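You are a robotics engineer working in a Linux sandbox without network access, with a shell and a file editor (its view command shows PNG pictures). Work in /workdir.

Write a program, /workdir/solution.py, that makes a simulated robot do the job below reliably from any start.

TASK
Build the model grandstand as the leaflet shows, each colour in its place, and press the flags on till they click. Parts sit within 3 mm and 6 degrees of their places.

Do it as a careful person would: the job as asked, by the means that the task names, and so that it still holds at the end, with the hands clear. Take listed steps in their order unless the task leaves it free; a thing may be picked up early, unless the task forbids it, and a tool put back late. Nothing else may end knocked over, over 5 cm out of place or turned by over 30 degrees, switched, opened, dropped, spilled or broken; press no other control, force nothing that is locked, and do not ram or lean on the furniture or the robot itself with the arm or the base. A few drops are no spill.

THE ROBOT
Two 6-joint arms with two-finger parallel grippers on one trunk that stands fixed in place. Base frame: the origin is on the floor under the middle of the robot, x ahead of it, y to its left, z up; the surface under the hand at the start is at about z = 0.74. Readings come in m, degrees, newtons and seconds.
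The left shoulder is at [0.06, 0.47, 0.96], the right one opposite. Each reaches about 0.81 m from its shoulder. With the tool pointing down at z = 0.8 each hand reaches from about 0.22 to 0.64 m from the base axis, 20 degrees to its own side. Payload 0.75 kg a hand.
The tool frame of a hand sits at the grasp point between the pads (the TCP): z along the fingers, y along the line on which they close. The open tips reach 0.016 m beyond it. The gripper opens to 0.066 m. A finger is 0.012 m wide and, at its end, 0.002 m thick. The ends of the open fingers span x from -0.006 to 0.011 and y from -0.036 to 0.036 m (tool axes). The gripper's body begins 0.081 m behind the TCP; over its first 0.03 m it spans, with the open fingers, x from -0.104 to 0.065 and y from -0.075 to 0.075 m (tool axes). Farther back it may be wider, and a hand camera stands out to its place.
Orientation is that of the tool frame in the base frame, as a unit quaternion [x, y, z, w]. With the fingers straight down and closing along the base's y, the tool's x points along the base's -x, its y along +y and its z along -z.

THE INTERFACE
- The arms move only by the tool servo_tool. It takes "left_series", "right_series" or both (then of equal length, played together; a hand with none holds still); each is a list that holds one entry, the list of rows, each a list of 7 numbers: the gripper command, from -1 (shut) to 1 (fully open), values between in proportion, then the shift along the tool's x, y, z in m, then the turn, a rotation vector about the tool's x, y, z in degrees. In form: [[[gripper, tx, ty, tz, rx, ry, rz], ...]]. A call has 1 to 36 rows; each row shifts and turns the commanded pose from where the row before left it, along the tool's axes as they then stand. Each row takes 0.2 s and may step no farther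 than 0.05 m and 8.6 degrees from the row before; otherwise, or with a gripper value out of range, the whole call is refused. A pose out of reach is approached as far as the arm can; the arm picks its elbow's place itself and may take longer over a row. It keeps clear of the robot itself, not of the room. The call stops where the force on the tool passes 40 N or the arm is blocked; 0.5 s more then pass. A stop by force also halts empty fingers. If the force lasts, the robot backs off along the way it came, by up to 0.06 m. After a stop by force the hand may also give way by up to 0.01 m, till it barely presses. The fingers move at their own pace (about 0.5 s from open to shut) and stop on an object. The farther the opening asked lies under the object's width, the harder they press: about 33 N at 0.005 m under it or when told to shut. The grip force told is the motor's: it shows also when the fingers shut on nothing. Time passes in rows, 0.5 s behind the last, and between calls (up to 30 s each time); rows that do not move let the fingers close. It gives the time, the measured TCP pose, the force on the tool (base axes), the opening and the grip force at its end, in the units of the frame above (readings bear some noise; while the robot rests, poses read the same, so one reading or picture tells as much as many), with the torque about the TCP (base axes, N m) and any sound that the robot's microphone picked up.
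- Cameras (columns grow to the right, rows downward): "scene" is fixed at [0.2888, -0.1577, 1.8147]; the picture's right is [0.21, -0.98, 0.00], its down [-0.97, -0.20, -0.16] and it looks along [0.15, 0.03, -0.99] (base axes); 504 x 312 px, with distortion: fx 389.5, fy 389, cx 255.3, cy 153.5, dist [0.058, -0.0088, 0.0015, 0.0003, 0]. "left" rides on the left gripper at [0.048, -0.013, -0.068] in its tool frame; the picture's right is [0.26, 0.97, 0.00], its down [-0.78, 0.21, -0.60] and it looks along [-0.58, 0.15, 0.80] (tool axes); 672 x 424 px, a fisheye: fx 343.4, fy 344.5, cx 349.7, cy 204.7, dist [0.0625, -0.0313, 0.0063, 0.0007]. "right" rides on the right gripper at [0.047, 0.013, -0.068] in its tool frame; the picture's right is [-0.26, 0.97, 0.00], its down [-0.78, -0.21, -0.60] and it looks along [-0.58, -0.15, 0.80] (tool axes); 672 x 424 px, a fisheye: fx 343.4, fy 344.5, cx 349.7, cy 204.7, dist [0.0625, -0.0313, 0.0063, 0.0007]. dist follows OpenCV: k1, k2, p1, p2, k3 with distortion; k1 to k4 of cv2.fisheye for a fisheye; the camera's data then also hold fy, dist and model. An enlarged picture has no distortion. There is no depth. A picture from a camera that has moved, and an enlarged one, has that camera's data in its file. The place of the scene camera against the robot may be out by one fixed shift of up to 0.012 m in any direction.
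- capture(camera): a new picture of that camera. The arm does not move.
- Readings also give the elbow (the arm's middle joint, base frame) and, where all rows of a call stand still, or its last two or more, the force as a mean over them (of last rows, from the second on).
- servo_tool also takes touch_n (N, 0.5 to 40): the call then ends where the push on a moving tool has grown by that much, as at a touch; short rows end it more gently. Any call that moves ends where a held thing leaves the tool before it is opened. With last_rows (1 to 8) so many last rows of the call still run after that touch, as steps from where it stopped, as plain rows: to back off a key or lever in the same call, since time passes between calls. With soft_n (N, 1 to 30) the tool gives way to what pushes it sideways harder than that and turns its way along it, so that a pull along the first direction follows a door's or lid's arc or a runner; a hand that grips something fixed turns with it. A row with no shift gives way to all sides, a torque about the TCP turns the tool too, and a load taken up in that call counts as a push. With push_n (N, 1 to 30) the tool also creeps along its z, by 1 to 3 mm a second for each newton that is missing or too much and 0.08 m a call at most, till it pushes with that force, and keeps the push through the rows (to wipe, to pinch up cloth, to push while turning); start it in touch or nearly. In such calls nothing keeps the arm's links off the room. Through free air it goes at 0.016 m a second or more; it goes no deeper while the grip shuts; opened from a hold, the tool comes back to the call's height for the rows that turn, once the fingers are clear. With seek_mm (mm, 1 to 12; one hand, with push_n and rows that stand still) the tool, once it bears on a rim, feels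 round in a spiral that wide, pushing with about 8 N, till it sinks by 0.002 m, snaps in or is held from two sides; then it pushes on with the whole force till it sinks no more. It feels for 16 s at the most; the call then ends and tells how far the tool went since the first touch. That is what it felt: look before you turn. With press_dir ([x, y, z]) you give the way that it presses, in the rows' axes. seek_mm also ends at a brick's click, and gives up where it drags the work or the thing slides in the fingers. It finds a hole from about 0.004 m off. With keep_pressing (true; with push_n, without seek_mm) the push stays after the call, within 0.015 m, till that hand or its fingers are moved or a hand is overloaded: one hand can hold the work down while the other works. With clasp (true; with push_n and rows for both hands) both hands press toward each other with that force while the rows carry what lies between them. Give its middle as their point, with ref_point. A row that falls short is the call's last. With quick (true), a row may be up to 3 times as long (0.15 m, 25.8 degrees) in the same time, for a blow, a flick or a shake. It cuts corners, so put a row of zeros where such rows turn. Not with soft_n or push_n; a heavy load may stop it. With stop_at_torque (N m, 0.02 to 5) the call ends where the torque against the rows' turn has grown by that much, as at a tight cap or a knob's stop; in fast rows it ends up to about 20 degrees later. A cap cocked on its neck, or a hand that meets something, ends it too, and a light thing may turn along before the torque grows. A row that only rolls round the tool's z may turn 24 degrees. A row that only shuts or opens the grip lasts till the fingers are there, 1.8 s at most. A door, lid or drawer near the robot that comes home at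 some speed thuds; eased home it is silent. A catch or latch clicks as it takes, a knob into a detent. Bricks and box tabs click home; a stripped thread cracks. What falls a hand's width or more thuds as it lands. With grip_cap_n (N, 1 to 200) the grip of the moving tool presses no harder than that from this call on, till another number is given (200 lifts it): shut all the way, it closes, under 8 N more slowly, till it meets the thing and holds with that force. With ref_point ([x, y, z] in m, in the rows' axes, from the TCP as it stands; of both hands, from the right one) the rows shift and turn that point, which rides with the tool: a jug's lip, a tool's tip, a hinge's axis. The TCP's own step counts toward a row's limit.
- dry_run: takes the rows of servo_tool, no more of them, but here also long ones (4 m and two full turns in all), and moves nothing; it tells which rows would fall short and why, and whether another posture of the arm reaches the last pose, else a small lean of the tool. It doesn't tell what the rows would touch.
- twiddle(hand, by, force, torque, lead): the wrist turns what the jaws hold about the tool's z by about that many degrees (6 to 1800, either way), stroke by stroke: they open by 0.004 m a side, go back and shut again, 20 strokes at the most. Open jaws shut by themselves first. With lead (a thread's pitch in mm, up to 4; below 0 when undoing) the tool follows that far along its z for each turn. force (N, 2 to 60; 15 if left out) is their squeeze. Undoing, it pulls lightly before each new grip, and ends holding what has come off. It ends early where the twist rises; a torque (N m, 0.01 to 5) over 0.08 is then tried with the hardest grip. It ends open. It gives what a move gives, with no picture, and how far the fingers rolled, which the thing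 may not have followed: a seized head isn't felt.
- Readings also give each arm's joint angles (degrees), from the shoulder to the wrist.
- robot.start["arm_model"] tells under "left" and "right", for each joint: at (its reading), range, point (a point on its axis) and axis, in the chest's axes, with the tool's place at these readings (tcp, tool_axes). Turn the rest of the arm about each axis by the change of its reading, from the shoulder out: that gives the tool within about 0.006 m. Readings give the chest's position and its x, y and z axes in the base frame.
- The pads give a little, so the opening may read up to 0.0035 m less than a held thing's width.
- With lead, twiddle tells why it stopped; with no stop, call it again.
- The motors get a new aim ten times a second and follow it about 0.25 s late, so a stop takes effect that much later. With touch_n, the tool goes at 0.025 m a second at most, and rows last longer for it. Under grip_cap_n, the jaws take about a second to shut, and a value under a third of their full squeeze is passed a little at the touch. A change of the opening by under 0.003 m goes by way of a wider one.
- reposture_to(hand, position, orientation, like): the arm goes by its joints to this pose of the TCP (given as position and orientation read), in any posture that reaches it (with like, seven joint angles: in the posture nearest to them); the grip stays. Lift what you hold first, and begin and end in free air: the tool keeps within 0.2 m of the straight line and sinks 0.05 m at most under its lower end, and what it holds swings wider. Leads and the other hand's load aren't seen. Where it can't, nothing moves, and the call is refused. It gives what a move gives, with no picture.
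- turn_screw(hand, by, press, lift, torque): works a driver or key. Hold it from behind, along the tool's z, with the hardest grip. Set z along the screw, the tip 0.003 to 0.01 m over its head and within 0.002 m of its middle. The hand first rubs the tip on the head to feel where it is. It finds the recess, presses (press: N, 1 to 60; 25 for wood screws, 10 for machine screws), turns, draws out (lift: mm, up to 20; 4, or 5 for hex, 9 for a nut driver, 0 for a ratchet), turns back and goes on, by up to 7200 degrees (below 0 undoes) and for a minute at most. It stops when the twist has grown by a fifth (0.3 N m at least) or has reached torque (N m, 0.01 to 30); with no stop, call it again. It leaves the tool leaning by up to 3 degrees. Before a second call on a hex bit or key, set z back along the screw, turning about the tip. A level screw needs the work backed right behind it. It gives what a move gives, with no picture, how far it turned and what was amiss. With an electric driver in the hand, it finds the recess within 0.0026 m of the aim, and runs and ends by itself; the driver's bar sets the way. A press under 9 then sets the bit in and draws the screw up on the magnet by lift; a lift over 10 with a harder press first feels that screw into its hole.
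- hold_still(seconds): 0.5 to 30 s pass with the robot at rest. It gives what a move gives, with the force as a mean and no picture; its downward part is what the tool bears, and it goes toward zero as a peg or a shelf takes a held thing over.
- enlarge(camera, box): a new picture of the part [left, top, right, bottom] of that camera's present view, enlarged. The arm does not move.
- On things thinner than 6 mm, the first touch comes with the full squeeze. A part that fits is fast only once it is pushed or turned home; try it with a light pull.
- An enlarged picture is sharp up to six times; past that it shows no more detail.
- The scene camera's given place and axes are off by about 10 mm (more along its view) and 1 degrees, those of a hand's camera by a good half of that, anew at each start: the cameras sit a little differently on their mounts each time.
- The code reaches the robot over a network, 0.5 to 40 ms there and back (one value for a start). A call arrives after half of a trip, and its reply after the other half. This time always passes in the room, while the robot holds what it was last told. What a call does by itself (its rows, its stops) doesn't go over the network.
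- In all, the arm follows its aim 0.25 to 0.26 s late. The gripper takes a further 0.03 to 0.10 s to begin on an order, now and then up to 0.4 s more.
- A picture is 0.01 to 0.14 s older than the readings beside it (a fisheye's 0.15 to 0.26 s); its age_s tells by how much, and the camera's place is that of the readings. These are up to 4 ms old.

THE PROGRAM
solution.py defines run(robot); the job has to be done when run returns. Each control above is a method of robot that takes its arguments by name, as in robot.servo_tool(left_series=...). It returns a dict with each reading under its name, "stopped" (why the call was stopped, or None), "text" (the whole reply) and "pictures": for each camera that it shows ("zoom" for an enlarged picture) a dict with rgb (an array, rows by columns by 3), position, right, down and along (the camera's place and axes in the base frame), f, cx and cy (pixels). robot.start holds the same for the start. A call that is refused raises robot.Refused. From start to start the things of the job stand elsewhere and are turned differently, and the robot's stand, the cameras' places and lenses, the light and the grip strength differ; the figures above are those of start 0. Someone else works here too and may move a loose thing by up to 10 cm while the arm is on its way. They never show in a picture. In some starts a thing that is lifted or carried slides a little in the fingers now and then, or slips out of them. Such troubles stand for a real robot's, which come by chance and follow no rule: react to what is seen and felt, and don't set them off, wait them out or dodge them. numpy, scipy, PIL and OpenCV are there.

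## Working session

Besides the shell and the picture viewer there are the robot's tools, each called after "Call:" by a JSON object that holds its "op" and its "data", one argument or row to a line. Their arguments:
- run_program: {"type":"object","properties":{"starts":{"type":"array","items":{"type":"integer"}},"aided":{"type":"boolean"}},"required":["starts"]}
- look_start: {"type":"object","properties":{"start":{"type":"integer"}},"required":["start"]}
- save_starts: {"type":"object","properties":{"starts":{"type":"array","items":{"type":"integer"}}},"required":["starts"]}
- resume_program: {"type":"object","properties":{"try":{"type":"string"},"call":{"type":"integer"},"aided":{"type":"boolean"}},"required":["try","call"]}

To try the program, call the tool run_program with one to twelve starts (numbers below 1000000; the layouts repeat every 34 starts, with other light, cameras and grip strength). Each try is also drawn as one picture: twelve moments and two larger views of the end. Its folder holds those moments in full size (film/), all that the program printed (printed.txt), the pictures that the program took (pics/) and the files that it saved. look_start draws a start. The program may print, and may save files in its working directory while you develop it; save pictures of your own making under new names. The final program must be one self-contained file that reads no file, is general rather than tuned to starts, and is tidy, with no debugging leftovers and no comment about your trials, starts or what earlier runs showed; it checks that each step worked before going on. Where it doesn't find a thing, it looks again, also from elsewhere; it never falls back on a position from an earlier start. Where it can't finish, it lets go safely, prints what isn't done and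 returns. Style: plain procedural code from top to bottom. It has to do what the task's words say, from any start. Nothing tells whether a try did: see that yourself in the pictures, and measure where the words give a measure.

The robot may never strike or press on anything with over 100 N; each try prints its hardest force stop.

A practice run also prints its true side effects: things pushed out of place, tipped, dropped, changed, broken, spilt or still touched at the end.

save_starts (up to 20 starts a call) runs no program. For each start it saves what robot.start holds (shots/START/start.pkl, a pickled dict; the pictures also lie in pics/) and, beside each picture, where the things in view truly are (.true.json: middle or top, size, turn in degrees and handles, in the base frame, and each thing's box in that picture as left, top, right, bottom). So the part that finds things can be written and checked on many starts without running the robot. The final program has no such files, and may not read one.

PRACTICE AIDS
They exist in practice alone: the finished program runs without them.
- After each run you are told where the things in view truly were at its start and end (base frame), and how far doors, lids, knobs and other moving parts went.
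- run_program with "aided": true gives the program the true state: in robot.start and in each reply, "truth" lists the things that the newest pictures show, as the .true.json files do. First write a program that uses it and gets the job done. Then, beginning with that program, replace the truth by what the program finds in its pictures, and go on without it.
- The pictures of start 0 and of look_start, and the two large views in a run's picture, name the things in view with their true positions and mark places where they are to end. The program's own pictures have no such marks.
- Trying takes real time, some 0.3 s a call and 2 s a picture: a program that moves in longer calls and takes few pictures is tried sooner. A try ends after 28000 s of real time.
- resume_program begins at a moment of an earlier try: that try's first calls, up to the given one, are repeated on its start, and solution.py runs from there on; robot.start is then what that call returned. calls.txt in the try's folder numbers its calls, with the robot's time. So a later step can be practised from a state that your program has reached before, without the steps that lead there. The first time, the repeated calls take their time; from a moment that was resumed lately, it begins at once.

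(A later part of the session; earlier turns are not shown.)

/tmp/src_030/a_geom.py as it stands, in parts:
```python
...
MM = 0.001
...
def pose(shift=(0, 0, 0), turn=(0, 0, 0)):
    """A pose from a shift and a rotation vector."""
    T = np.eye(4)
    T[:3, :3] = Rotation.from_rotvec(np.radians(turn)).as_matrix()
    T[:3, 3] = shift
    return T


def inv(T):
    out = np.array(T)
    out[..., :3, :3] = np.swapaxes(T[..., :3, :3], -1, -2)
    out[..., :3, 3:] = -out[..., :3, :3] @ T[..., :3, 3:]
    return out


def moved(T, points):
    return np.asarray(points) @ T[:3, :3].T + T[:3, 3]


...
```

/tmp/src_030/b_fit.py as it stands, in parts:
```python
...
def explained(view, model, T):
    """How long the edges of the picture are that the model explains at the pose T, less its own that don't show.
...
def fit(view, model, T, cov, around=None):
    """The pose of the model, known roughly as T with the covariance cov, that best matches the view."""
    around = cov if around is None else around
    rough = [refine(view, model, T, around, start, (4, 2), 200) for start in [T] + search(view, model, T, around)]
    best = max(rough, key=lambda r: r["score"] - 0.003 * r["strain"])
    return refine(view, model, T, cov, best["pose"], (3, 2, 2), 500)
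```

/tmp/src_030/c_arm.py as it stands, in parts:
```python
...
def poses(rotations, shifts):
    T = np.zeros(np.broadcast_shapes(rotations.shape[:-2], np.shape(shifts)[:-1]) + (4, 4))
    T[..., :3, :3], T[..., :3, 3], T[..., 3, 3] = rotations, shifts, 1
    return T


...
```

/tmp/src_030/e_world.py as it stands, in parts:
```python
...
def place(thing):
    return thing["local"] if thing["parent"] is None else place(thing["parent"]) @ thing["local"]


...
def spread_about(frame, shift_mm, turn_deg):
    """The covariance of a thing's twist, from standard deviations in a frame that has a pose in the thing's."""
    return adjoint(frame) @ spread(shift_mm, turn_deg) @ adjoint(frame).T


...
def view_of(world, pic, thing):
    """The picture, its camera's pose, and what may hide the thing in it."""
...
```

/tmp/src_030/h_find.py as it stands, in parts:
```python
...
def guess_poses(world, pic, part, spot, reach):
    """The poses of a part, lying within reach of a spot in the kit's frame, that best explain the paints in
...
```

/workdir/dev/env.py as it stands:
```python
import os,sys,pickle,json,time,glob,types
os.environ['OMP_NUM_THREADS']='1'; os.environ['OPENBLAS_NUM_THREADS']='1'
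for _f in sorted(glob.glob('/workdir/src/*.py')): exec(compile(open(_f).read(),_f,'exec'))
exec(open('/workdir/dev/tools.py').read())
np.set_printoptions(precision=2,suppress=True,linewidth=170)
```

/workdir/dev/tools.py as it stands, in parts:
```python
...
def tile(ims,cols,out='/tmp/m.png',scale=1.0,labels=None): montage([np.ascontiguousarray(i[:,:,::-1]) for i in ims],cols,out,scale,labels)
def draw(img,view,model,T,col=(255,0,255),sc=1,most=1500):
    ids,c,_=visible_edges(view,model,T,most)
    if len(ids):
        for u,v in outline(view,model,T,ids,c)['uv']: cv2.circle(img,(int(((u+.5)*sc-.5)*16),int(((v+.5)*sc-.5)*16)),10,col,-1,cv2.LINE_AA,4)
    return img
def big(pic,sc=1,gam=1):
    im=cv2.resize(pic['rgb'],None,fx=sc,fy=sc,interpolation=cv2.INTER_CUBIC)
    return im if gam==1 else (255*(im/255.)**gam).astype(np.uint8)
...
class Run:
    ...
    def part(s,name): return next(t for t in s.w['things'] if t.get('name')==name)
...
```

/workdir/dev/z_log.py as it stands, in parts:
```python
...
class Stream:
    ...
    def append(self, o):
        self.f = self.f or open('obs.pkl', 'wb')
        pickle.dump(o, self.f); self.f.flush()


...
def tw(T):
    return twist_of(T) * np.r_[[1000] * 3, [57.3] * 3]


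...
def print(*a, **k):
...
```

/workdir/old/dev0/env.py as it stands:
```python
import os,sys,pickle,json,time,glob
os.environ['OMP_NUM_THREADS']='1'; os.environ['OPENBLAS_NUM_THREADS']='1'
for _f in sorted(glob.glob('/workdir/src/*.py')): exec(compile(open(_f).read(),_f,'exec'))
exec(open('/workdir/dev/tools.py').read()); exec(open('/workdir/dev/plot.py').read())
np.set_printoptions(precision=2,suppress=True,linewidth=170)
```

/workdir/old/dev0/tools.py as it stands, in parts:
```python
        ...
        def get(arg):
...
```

View /tmp/m.png

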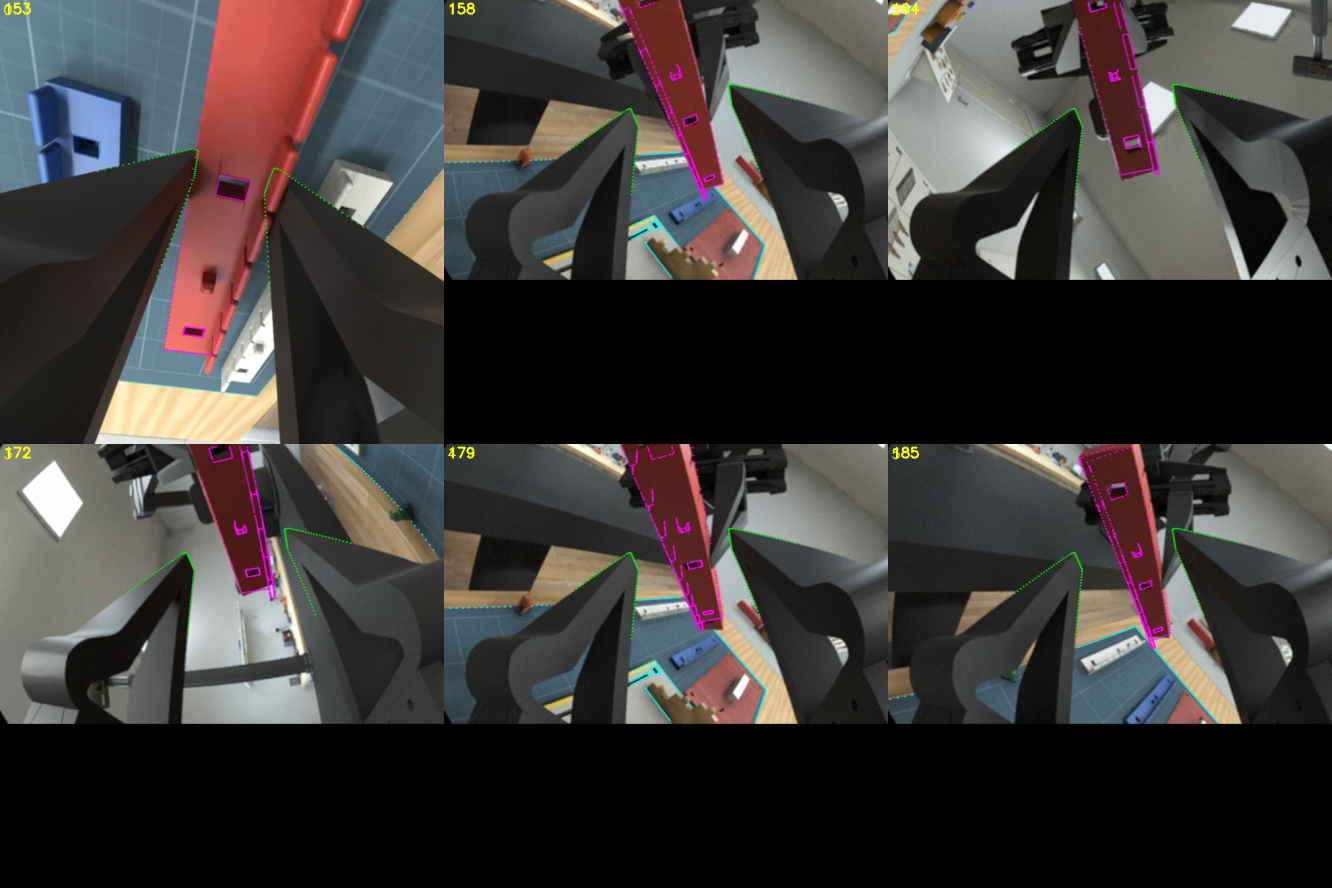

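```bash
cd /workdir && sed -n '/^def depth_in/,/^def to_pixels/p' src/a_geom.py | head -90; sed -n 1,180p src/b_fit.py
```

```text
def depth_in(s, points):
    """How deep the points lie in a solid; outside it, minus a lower bound of their distance."""
    return -(points @ s["planes"][:, :3].T + s["planes"][:, 3]).max(-1)


def first_hits(solids, eye, rays, margin=0.0):
    """How far each unit ray from the eye goes till it meets one of the solids, grown by the margin, and which."""
    far, which = np.full(len(rays), 1e3), np.full(len(rays), -1)
    for k, s in enumerate(solids):
        offset = s["middle"] - eye
        near = np.flatnonzero(offset @ offset - (rays @ offset) ** 2 < (s["radius"] + 2 * abs(margin)) ** 2)
        if len(near):
            start = s["planes"][:, :3] @ eye + s["planes"][:, 3] - margin
            rate = rays[near] @ s["planes"][:, :3].T
            t = -start / np.where(np.abs(rate) < 1e-9, 1e-9, rate)
            enter = np.maximum(np.where(rate < 0, t, 0).max(1), 0)
            hit = enter < np.minimum(np.where(rate >= 0, t, 1e3).min(1), far[near])
            far[near[hit]], which[near[hit]] = enter[hit], k
    return far, which


def shaded(solids, eye, points, margin=0.0):
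    """Which of the points the solids, grown by the margin, hide from the eye."""
    return first_hits(solids, eye, unit(points - eye), margin)[0] < np.linalg.norm(points - eye, axis=1)


# ---------------------------------------------------------------- pictures

def to_pixels(pic, P):


# ---------------------------------------------------------------- fitting models to pictures

WAYS = 12


def smooth(pic):
    if "smooth" not in pic:
        pic["smooth"] = cv2.GaussianBlur(pic["rgb"].astype(np.float32), (0, 0), 0.8)
    return pic["smooth"]


def edge_maps(pic, level):
    """How much each pixel, or its neighbourhood of 2 ** level pixels, looks like an edge of each direction."""
    maps = pic.setdefault("edge maps", {})
    if not maps:
        image = cv2.GaussianBlur(smooth(pic), (0, 0), 0.7)
        gx, gy = cv2.Sobel(image, -1, 1, 0, scale=0.125), cv2.Sobel(image, -1, 0, 1, scale=0.125)
        ones = np.ones((1, 3), np.float32)
        xx, yy, xy = cv2.transform(gx * gx, ones), cv2.transform(gy * gy, ones), cv2.transform(gx * gy, ones)
        size, angle = cv2.cartToPolar(xx - yy, 2 * xy)
        size = size / (size + np.float32(30))
        cos, sin = size * np.cos(angle), size * np.sin(angle)
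        full = []
        for k in range(WAYS):
            c, s = np.float32(np.cos(2 * np.pi * k / WAYS)), np.float32(np.sin(2 * np.pi * k / WAYS))
            full.append(np.clip((cos * c + sin * s - 0.6 * size) * 640, 0, 255).astype(np.uint8))
        maps[0] = np.array(full)
    if level not in maps:
        finer = edge_maps(pic, level - 1)
        wide = [cv2.addWeighted(cv2.dilate(m, np.ones((3, 3), np.uint8)), 0.6, m, 0.4, 0) for m in finer]
        maps[level] = np.array([cv2.pyrDown(m) for m in wide])
    return maps[level]


def darkness(pic, level=0):
    maps = pic.setdefault("dark maps", {})
    if level not in maps:
        maps[level] = cv2.pyrDown(darkness(pic, level - 1)) if level else np.clip(np.log(110 / (smooth(pic).max(-1) + 5)), 0, 1)
    return maps[level]


def thinned(ids, most):
    return ids[np.linspace(0, len(ids) - 1, min(len(ids), most)).astype(int)], max(1, len(ids) / most)


def visible_edges(view, model, T, most):
    """The edge points that show in the view (picture, camera pose, solids in the way) if the model has the pose T,
    which of them lie on its contour, and the length of edge that each stands for."""
    pic, camera, blockers = view
    eye = moved(inv(T), camera[:3, 3])
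    to_eye = unit(eye - model["at"])
    f1, f2 = np.sum(to_eye * model["n1"], 1), np.sum(to_eye * model["n2"], 1)
    contour = (f1 > 0) != (f2 > 0)
    P = moved(inv(camera) @ T, model["at"])
    shows = contour | (model["crease"] & (np.minimum(f1, f2) > 0.12))
    shows &= (P[:, 2] > 0.01) & in_picture(pic, to_pixels(pic, P), 3) & (np.abs(np.sum(to_eye * model["way"], 1)) < 0.97)
    ids, thinning = thinned(np.flatnonzero(shows), 3 * most)
    ids = ids[~shaded(model["solids"], eye, model["at"][ids], -0.1 * MM)]
    ids = ids[~shaded(blockers, camera[:3, 3], moved(T, model["at"][ids] + 1.5 * MM * to_eye[ids]))]
    ids, further = thinned(ids, most)
    return ids, contour[ids], model["length"][ids] * thinning * further


def outline(view, model, T, ids, contour):
    """The pixels of edge points, their outward normals, and how they move with a twist of the model."""
    pic, M = view[0], inv(view[1]) @ T
    at = model["at"][ids]
    P = moved(M, at)
    uv = to_pixels(pic, P)
    D = np.stack([(to_pixels(pic, P + 1e-5 * axis) - uv) / 1e-5 for axis in M[:3, :3].T], -1)
    along = np.einsum("nij,nj->ni", D, model["way"][ids])
    normal = unit(along)[:, ::-1] * (1, -1)
    inward = np.where(contour[:, None], -unit(model["n1"][ids] + model["n2"][ids]), model["dark"][ids])
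    normal *= np.where(np.einsum("ni,nij,nj->n", normal, D, inward) > 0, -1, 1)[:, None]
    return dict(uv=uv, normal=normal, J=np.concatenate([D, np.cross(at[:, None], D)], -1), scale=np.linalg.norm(along, axis=1),
                signed=model["dark"][ids].any(1), noise=np.hypot(0.45, 0.1 * MM * pic["f"] / np.linalg.norm(P, axis=1)))


def edge_offsets(pic, seen, reach, black):
    """For each outline point, how far off along its normal the likeliest edge lies, and how clear it is."""
    steps = np.arange(-reach - 1, reach + 1.01, 0.5)
    line = seen["uv"][:, None] + steps[:, None] * seen["normal"][:, None]
    side = (seen["normal"][:, ::-1] * (1, -1))[:, None]
    profile = sum(sample(smooth(pic), line + k * side) for k in (-1.2, 0, 1.2)) / 3
    change = profile[:, 2:] - profile[:, :-2]
    size = np.where(seen["signed"][:, None] & (change.sum(-1) < 0), 0, np.linalg.norm(change, axis=-1))
    if black:
        dark = sample(darkness(pic), line)
        size *= np.clip(0.5 + 10 * (dark[:, :-2] - dark[:, 2:]), 0.1, 1)
    before, middle, after = size[:, :-2], size[:, 1:-1], size[:, 2:]
    clear = middle ** 2 / (middle ** 2 + 40) * (middle >= before) * (middle > after)
    merit = clear * np.sqrt(middle / (size.max(1, keepdims=True) + 1e-6)) * np.exp(-(steps[2:-2] / reach) ** 2)
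    best = merit.argmax(1)
    pick = np.arange(len(best)), best
    shift = 0.25 * (before[pick] - after[pick]) / np.minimum(before[pick] - 2 * middle[pick] + after[pick], -1e-6)
    return steps[2:-2][best] + np.clip(shift, -0.25, 0.25), clear[pick]


def refine(view, model, T, cov, now, reaches, most):
    """Draws the model from the pose `now` onto the nearest edges; T and cov are what was believed before."""
    ids, contour, _ = visible_edges(view, model, now, most)
    if len(ids) < 12:
        return dict(pose=T, cov=cov, score=0.0, count=len(ids), strain=0.0)
    prior = np.linalg.inv(cov)
    for reach in reaches:
        seen = outline(view, model, now, ids, contour)
        reach = round(reach * max(1, np.median(seen["noise"]) / 0.7))
        offset, clear = edge_offsets(view[0], seen, reach, "black" in model)
        J = np.einsum("ni,nij->nj", seen["normal"], seen["J"])
        gap, x = twist_of(inv(now) @ T), np.zeros(6)
        share = min(0.5, 40 / len(ids)) / seen["noise"] ** 2
        for width in reach * np.array([1, 0.7, 0.5, 0.35, 0.35]):
            w = clear * share / (1 + ((offset - J @ x) / width) ** 2) ** 2
            info = J.T @ (J * w[:, None]) + prior
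            x = np.linalg.solve(info, J.T @ (w * offset) + prior @ gap)
        now = now @ from_twist(x)
    match = clear * np.exp(-((offset - J @ x) / (2.2 * seen["noise"])) ** 2)
    gap = twist_of(inv(now) @ T)
    return dict(pose=now, cov=np.linalg.inv(info), score=match.mean(), count=len(ids), strain=gap @ prior @ gap)


def explained(view, model, T):
    """How long the edges of the picture are that the model explains at the pose T, less its own that don't show.
    Each edge of the picture counts only once, and those of a rare direction count most."""
    ids, contour, length = visible_edges(view, model, T, 500)
    if len(ids) < 12:
        return 0.0
    seen = outline(view, model, T, ids, contour)
    offset, clear = edge_offsets(view[0], seen, 2, False)
    match, length = clear * np.exp(-(offset / (2.2 * seen["noise"])) ** 2), length * seen["scale"]
    normal, span = seen["normal"], 2 * np.median(length)
    at = seen["uv"] + offset[:, None] * normal
    across, along = (np.einsum("ijk,ik->ij", at[:, None] - at, way) for way in (normal, normal[:, ::-1] * (1, -1)))
    parallel = (normal @ normal.T) ** 8
    rivals = (parallel * np.exp(-across ** 2) * np.clip(1 - np.abs(along) / span, 0, 1)) @ (match * length) / span
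    return (match / np.maximum(rivals, 1) - 0.5 * (1 - match)) @ (length / (0.15 + parallel @ length / length.sum()))


def search(view, model, T, cov, tries=1500, keep=3):
    """The poses within the prior that best cover edges of the picture, by annealed sampling."""
    ids, contour, _ = visible_edges(view, model, T, 160)
    if len(ids) < 12:
        return []
    pic, seen, root = view[0], outline(view, model, T, ids, contour), np.linalg.cholesky(cov)
    G = (seen["J"] @ root).reshape(-1, 6)
    gains, axes = np.linalg.eigh(G.T @ G / len(ids))
    gains = np.sqrt(np.maximum(gains, 1e-9))
    if gains.max() < 0.7:
        return []
    root, G = root @ axes, (G @ axes).astype(np.float32)
    way = np.round(np.arctan2(seen["normal"][:, 1], seen["normal"][:, 0]) / np.pi * WAYS).astype(int) % WAYS
    Z = RANDOM.normal(size=(2 * tries, 6))
    for stage, level in enumerate(np.repeat(np.arange(int(np.clip(np.log2(gains.max() / 2), 0, 3)), -1, -1), 2)):
        if stage:
            Z = Z[RANDOM.choice(len(Z), tries, p=chance)]
            Z = Z + RANDOM.normal(size=Z.shape) * np.minimum(2.0 ** level / gains, 0.5) * RANDOM.uniform(0.1, 1, (tries, 1))
        maps = edge_maps(pic, level)
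        uv = ((Z.astype(np.float32) @ G.T).reshape(len(Z), -1, 2) + seen["uv"].astype(np.float32)) / 2 ** level
        u, v = np.moveaxis(np.clip((uv + 0.5).astype(int), 0, np.array(maps.shape[:0:-1]) - 1), -1, 0)
        merit = maps[way, v, u].mean(1) / 255 - 0.004 * np.sum(Z * Z, 1)
        if "black" in model:
            dark, out = darkness(pic, level), 1.5 * seen["normal"]
            merit += 2 * (sample(dark, uv - out) - sample(dark, uv + out)).mean(1)
        chance = 1 / (np.argsort(np.argsort(-merit)) + 0.02 * tries) ** 2
        chance /= chance.sum()
    found = []
    for z in Z[np.argsort(-merit)[:tries // 2]]:
        if len(found) < keep and all(norm((z - other) * gains) > 3 for other in found):
            found.append(z)
    return [T @ from_twist(root @ z) for z in found]


def fit(view, model, T, cov, around=None):
    """The pose of the model, known roughly as T with the covariance cov, that best matches the view."""
    around = cov if around is None else around
    rough = [refine(view, model, T, around, start, (4, 2), 200) for start in [T] + search(view, model, T, around)]
    best = max(rough, key=lambda r: r["score"] - 0.003 * r["strain"])
    return refine(view, model, T, cov, best["pose"], (3, 2, 2), 500)
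```

```bash
cd /workdir && cat > /tmp/t.py <<'E'
exec(open('/workdir/dev/env.py').read())
R=Run(30,73); ims=[]
for i in (158,164,185):
    pic=R.pic(i); p=R.part('red row')
    print(i, moved(inv(place(p)),place(pic['camera'])[:3,3])*1000, moved(inv(place(p)),place(R.w['arms'][0]['hand'])[:3,3])*1000)
    ims.append(big(pic,3,0.6)[0:750,650:1400])
tile(ims,3,scale=0.8)
E
python /tmp/t.py
```

```text
158 [ -13.06 -106.43  105.54] [ 0.12 -3.33 -6.88]
164 [ 12.69 -31.15 131.53] [-3.55 -4.3  -5.75]
185 [  -8.69 -133.53  107.59] [-3.61 -4.31 -5.68]
```

View /tmp/m.png

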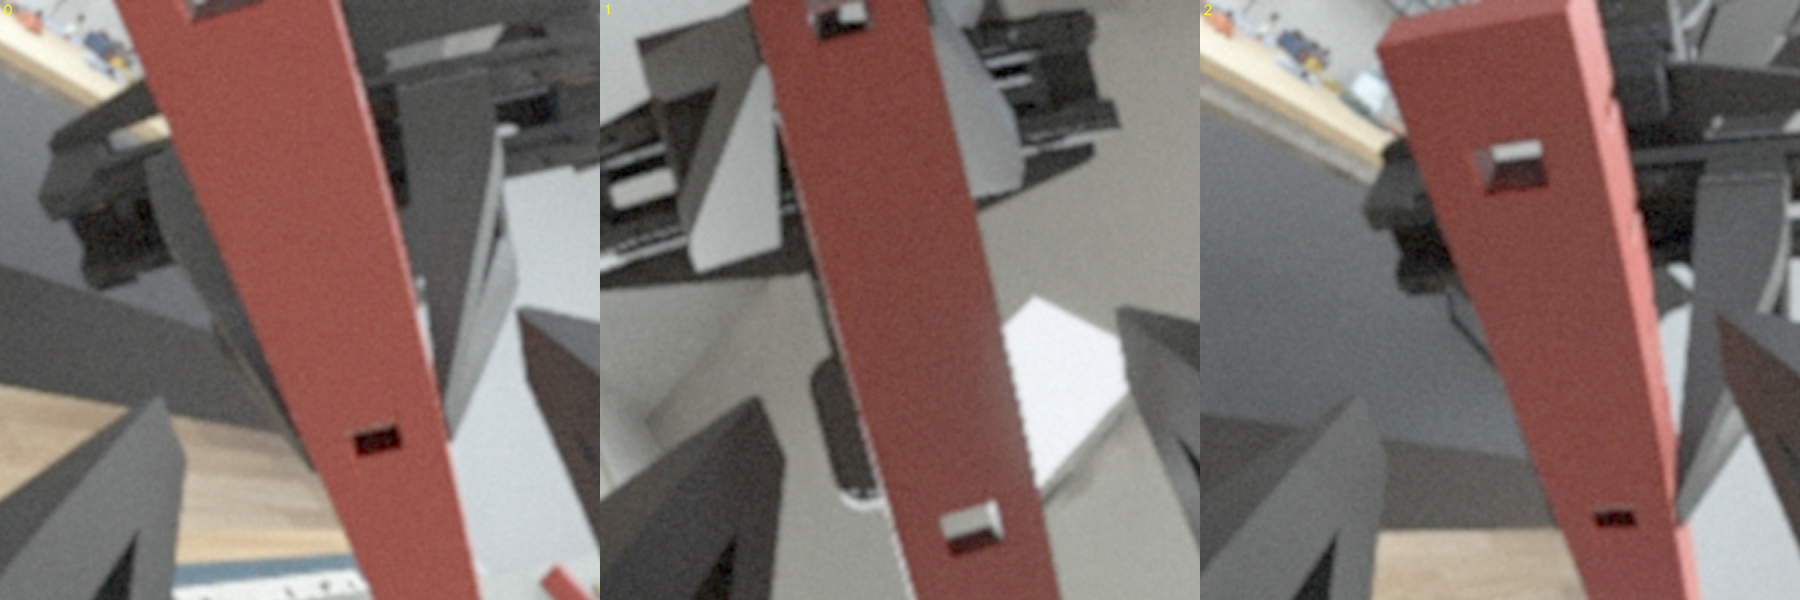

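```bash
cd /workdir && grep -n "row" runs/030_start73/log.txt | sed -n 1,22p | cut -c1-180; cat dev/t_pin.py
```

```text
54:  32   61.0   fit 32 R red row score 0.69 n 370 strain 0.3 d [ 0.52 -1.33  1.48  0.24 -0.46 -0.08] sd [0.48 1.28 1.44 0.26 0.98 0.1 ]
55:  32   61.0 pin 32 red row True [-103.  184.   -8.] [-103.16  184.52   -8.15  179.83    4.15    0.09]
56:  33   61.0   fit 33 R white row score 0.70 n 500 strain 0.1 d [ 0.09  0.75 -0.62  0.09  0.04  0.02] sd [0.23 2.01 1.64 0.23 0.56 0.07]
57:  33   61.0 pin 33 white row True [-158.  286.   -8.] [-157.44  282.17  -20.23    0.31   -0.24    0.05]
78:  47   76.9   fit 47 L blue row score 0.73 n 500 strain 0.0 d [ 0.01  0.   -0.   -0.03 -0.02 -0.  ] sd [0.11 0.12 0.53 0.35 0.46 0.06]
79:  47   76.9 pin 47 blue row True [-50. 277.  -8.] [-49.39 280.49 -18.11   0.01  -4.89  -0.02]
322: 142  217.7 STEP red row
323: 142  217.7 PLAN red row left 11.7 pad [0.  0.  5.5] w 24.0 tilt 0 az -55 hand [392. -75. 933.   0. 112. -43.] 
329: 146  231.1   fit 146 L red row score 0.73 n 186 strain 1.1 d [ 0.25 -1.51  0.9   0.07 -0.    0.02] sd [0.06 0.25 0.51 0.21 0.77 0.07]
334: 149  234.4   fit 149 L red row score 0.83 n 190 strain 2.4 d [-0.47  0.63 -1.22 -0.32 -0.24 -0.  ] sd [0.05 0.16 0.22 0.1  0.5  0.05]
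340: 153  238.5   fit 153 L red row score 0.81 n 190 strain 0.2 d [-0.19  0.24 -0.09  0.06 -0.15  0.02] sd [0.05 0.17 0.23 0.11 0.63 0.05]
341: 153  238.5 PLAN red row left 7.4 pad [ 0.15 -0.18  5.14] w 24.0 tilt 0 az -65 hand [392. -75. 933.   0. 112. -43.] 
347: 158  259.2   fit 158 R red row score 0.33 n 500 strain 1.4 d [-2.15 -0.39  1.41  0.11 -0.2   0.14] sd [0.28 0.48 0.59 0.29 0.87 0.12]
348: 158  259.2   fit 158 R red row score 0.43 n 500 strain 10.2 d [  2.12   1.14  -0.5    1.37 -13.03   0.24] sd [0.27 0.62 0.68 0.35 1.   0.07]
349: 158  259.2 TROUBLE the red row is no longer where it was
351: 160  261.7 STEP red row
352: 160  261.7 PLAN red row left 7.8 pad [-0.85 -0.88  5.88] w 24.0 tilt 71 az -31 hand [ 397.  -72.  935.   56. -146.   90.] 
359: 164  285.8   fit 164 R red row score 0.37 n 416 strain 0.6 d [-1.46 -1.33 -0.49 -0.03  0.73 -0.08] sd [0.25 0.22 0.94 0.81 0.74 0.12]
360: 164  285.8   fit 164 R red row score 0.37 n 394 strain 0.7 d [-1.73 -1.07 -2.48 -1.29  1.42 -0.04] sd [0.23 0.2  1.   1.07 0.76 0.12]
361: 164  285.8 TROUBLE the red row is no longer where it was
363: 166  288.2 STEP red row
364: 166  288.2 PLAN red row left 8.4 pad [-0.85 -0.88  5.88] w 24.0 tilt 63 az -83 hand [400. -70. 930.  69.  69. -69.] 
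exec(open('/workdir/dev/env.py').read())
R=Run(int(sys.argv[1]),int(sys.argv[2])); ims=[]
for i in map(int,sys.argv[3:]):
    o=[o for o in R.obs if o.get('pin') and o['index']==i][0]
    pic=R.pic(i); w=R.w; part=R.part(o['pin']); shape=part['shape']; view=view_of(w,pic,part); kit=place(w['kit'])
    guesses,rate=guess_poses(w,pic,part,o['spot'],12*MM); im=pic['rgb'].copy()
    for k,(share,T) in enumerate(guesses):
        level=poses((inv(T)@kit)[:3,:3],shape['middle'])
        r=fit(view,shape,T,spread_about(level,(3,3,2),7))
        print(i,'share %.2f'%share,np.round(tw(inv(kit)@T)),'score %.2f n %d painted %.2f expl %.0f'%(r['score'],r['count'],rate(r['pose']),explained(view,shape,r['pose'])))
        if k<3: draw(im,view,shape,r['pose'],[(255,0,255),(0,255,0),(0,255,255)][k],most=300)
    pm=paint_maps(tints(smooth(pic)),pic['camera'],['white'])[...,0]
    ims+= [im,np.repeat(((pm+1)*127).astype(np.uint8)[...,None],3,2)]
tile(ims,4,scale=0.5)
```

```bash
cd /workdir && cat > dev/t_pin3.py <<'E'
exec(open('/workdir/dev/env.py').read())
def show(R,i):
    o=[o for o in R.obs if o.get('pin') and o['index']==i][0]
    pic=R.pic(i); w=R.w; part=R.part(o['pin']); shape=part['shape']; view=view_of(w,pic,part); kit=place(w['kit'])
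    guesses,rate=guess_poses(w,pic,part,o['spot'],12*MM); ims=[]
    long, slim = shape["radius"] > 0.04, np.ptp(shape["corners"], axis=0) > 1.9 * shape["radius"]
    for k,(share,T) in enumerate(guesses):
        level=poses((inv(T)@kit)[:3,:3],shape['middle'])
        doubt = spread_about(pose(shape["middle"]), 3 + 5 * slim, 2.5 + 7.5 * slim) if long else spread_about(level, (3, 3, 2), 7)
        r=fit(view,shape,T,doubt); L=inv(kit)@r['pose']
        print(i,'share %.2f'%share,np.round(tw(inv(kit)@T)),'->',np.round(tw(L)),'score %.2f n %d painted %.2f expl %.0f strain %.1f low %.1f'%(r['score'],r['count'],rate(r['pose']),explained(view,shape,r['pose']),r['strain'],moved(L,shape['corners'])[:,2].min()*1000))
        ims.append(draw(pic['rgb'].copy(),view,shape,r['pose'],(0,255,0),most=500))
    return ims
R=Run(int(sys.argv[1]),int(sys.argv[2]))
tile(sum([show(R,int(i)) for i in sys.argv[3:]],[]),3,scale=0.7)
print([r[2,:].round(2) for r in R.part('red row')['shape']['rests']])
E
python dev/t_pin3.py 30 73 32
```

```text
32 share 0.62 [-103.  184.  -18.   -0.    0.  180.] -> [-102.  185.  -18.   16.    0. -177.] score 0.53 n 500 painted 0.62 expl 539 strain 2.2 low -20.2
32 share 0.60 [-103.  184.  -18.   -0.    0.    6.] -> [-102.  186.  -18.    0.  -13.    3.] score 0.41 n 500 painted 0.57 expl 234 strain 3.9 low -21.0
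32 share 0.56 [-107.  178.   -3. -174.   -3.  -39.] -> [-104.  183.   -7.  180.    4.    1.] score 0.68 n 370 painted 0.59 expl 843 strain 8.5 low -26.2
32 share 0.54 [ -97.  185.   -6.  124.    7. -124.] -> [ -90.  187.   -5.  117.    5. -135.] score 0.37 n 500 painted 0.33 expl -40 strain 8.0 low -19.7
32 share 0.54 [-112.  171.   -6. -124.   -7. -124.] -> [-112.  176.   -9.  109.    5.  143.] score 0.43 n 500 painted 0.50 expl -244 strain 6.5 low -24.9
32 share 0.53 [-99. 178.  -6.   0. -90.  -0.] -> [-97. 182.  -4.   1. -92.   3.] score 0.46 n 500 painted 0.40 expl -2 strain 2.5 low -18.0
[array([0., 0., 1., 0.]), array([ 0.43, -0.02, -0.9 ,  0.01]), array([-1.  ,  0.  ,  0.  ,  0.01]), array([1.  , 0.  , 0.  , 0.01])]
```

View /tmp/m.png

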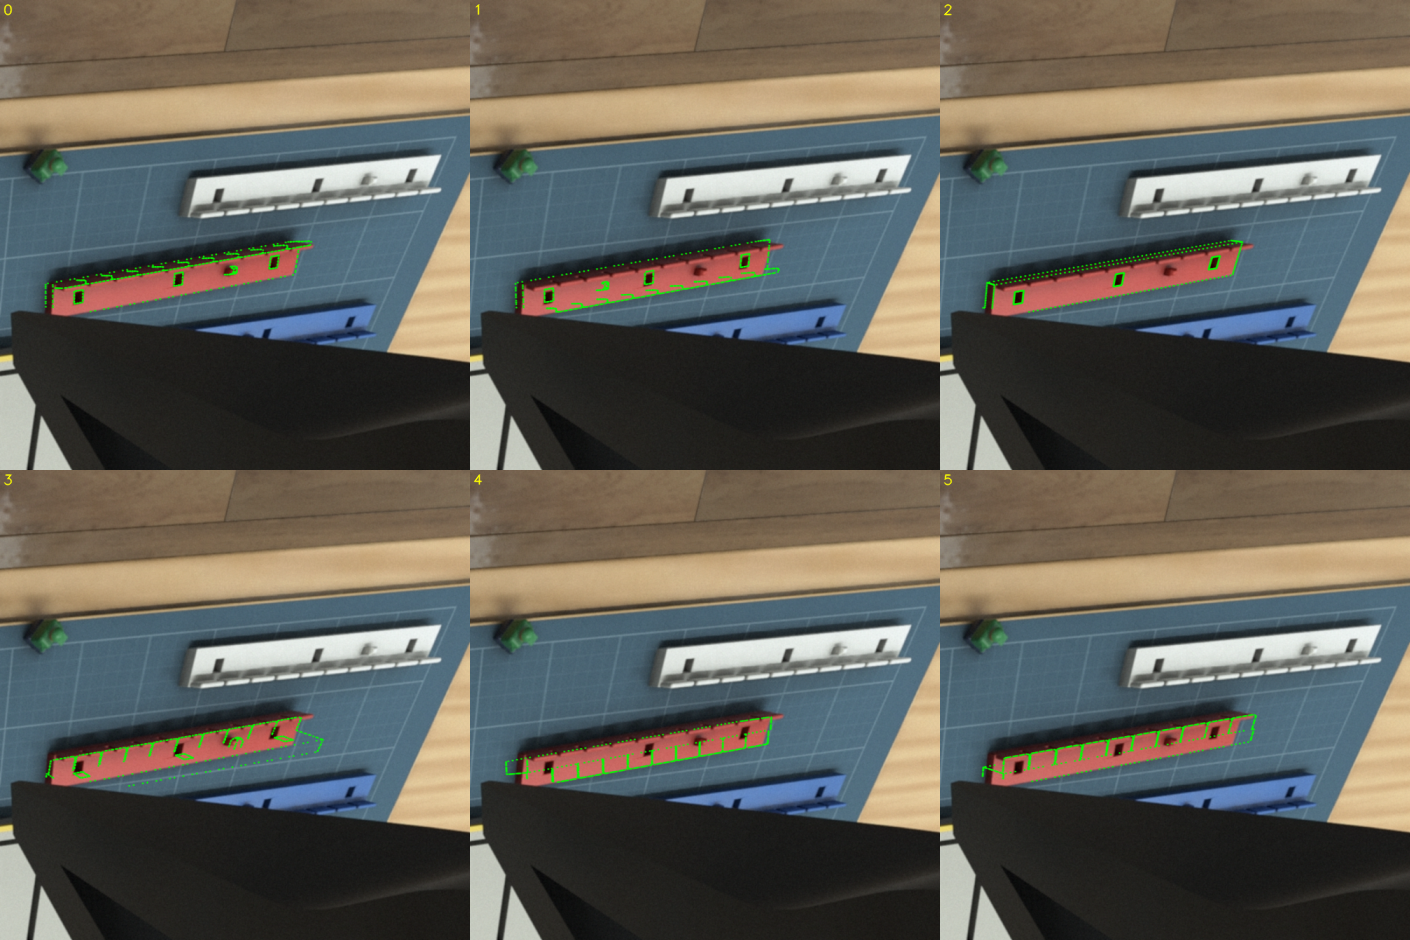

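```bash
cd /workdir && cat dev/t_pin2.py; grep -n "yellow figure\|hunting\|HUNT" runs/030_start79/log.txt | cut -c1-150 | head -40
```

```text
exec(open('/workdir/dev/env.py').read())
find_cloth=lambda *a: False
LAST={}
_m=match
def match(*a,**k):
    r=_m(*a,**k); LAST['s']=r['score']; return r
for run in map(int,sys.argv[1:]):
  for d in sorted(glob.glob('/workdir/runs/%03d_start*'%run)):
    s=int(d.split('start')[1])
    if not os.path.exists(d+'/data.pkl'): continue
    R=Run(run,s)
    for o in [o for o in R.obs if o.get('pin') and 'flag' in o['pin']]:
        line=[]
        for reach in (12,28):
            pic=R.pic(o['index']); part=R.part(o['pin']); t=time.time()
            ok=pin_down(R.w,pic,part,o['spot'],reach*MM)
            line.append('%s %.2f'%(np.round(tw(part['local'])).astype(int).tolist(),LAST['s']) if ok else '-')
        if line!=['-','-']: print(run,s,o['index'],o['ok'],' | '.join(line),'%.1fs'%(time.time()-t),flush=True)
70:  44   78.8 pin 44 yellow figure False [ 161. -352.  -16.] 
75:  47   82.7 pin 47 yellow figure False [ 162. -341.  -15.] 
96:  58  106.6 pin 58 yellow figure False [ 160. -339.  -10.] 
117:  69  128.3 pin 69 yellow figure False [ 166. -340.  -16.] 
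486: 217  367.4 hunting white row [312.48 208.99 785.  ]
499: 224  375.7 HUNT white row True [-158.43  283.62  -17.85    0.09    0.81   -0.25]
655: 289  474.4 STEP yellow figure
658: 291  485.1 hunting yellow figure [ 634.62 -421.03  747.65]
683: 304  521.4 HUNT yellow figure False 
696: 312  543.1 pin 312 yellow figure False [ 161. -352.  -16.] 
701: 315  546.5 pin 315 yellow figure False [ 161. -341.  -15.] 
730: 326  569.8 pin 326 yellow figure False [ 162. -343.  -10.] 
751: 337  589.3 pin 337 yellow figure False [ 170. -346.  -15.] 
756: 339  592.9 hunting yellow figure [ 634.22 -420.99  747.78]
781: 352  628.5 HUNT yellow figure False 
782: 352  628.5 TROUBLE the yellow figure is not to be seen
783: 352  628.5 STEP yellow figure
798: 362  661.0   fit 362 R yellow figure score 0.65 n 186 strain 0.0 d [-0.09  0.11  0.05 -0.01 -0.    0.  ] sd [0.88 1.06 0.54 0.58 0.38 1.05]
799: 362  661.0 pin 362 yellow figure True [ 161. -352.  -16.] [ 155.51 -329.86  -16.48  -26.31  112.59 -114.64]
800: 362  661.0 PLAN yellow figure NONE
801: 362  661.0 PLAN yellow figure right 15.0 pad [ 0.2  -2.53 18.78] w 11.4 tilt 17 az 77 park [497. -90. 823.  -0.  -0.   0.] SLANT
802: 362  661.0 PLAN yellow figure right 15.0 pad [ 0.2  -2.53 18.78] w 11.4 tilt 17 az 77 park [497. -90. 823.  -0.  -0.   0.] SLANT
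803: 362  661.0 PLAN yellow figure right 15.0 pad [ 0.2  -2.53 18.78] w 11.4 tilt 17 az 77 park [497. -90. 823.  -0.  -0.   0.] SLANT
804: 362  661.0 PLAN yellow figure right 15.0 pad [ 0.2  -2.53 18.78] w 11.4 tilt 17 az 77 park [497. -90. 823.  -0.  -0.   0.] SLANT
805: 362  661.0 PLAN yellow figure right 27.7 pad [ 1.03 -3.   16.36] w 15.6 tilt 1 az -114 rest [ 302. -117.  754.  -30.  110. -110.] SLANT
806: 362  661.0 PLAN yellow figure NONE
842: 383  735.6 STEP yellow figure
843: 383  735.6 PLAN yellow figure right 27.7 pad [ 1.03 -3.   16.36] w 15.6 tilt 1 az -114 rest [ 302. -117.  754.  -30.  110. -110.] SLANT
```

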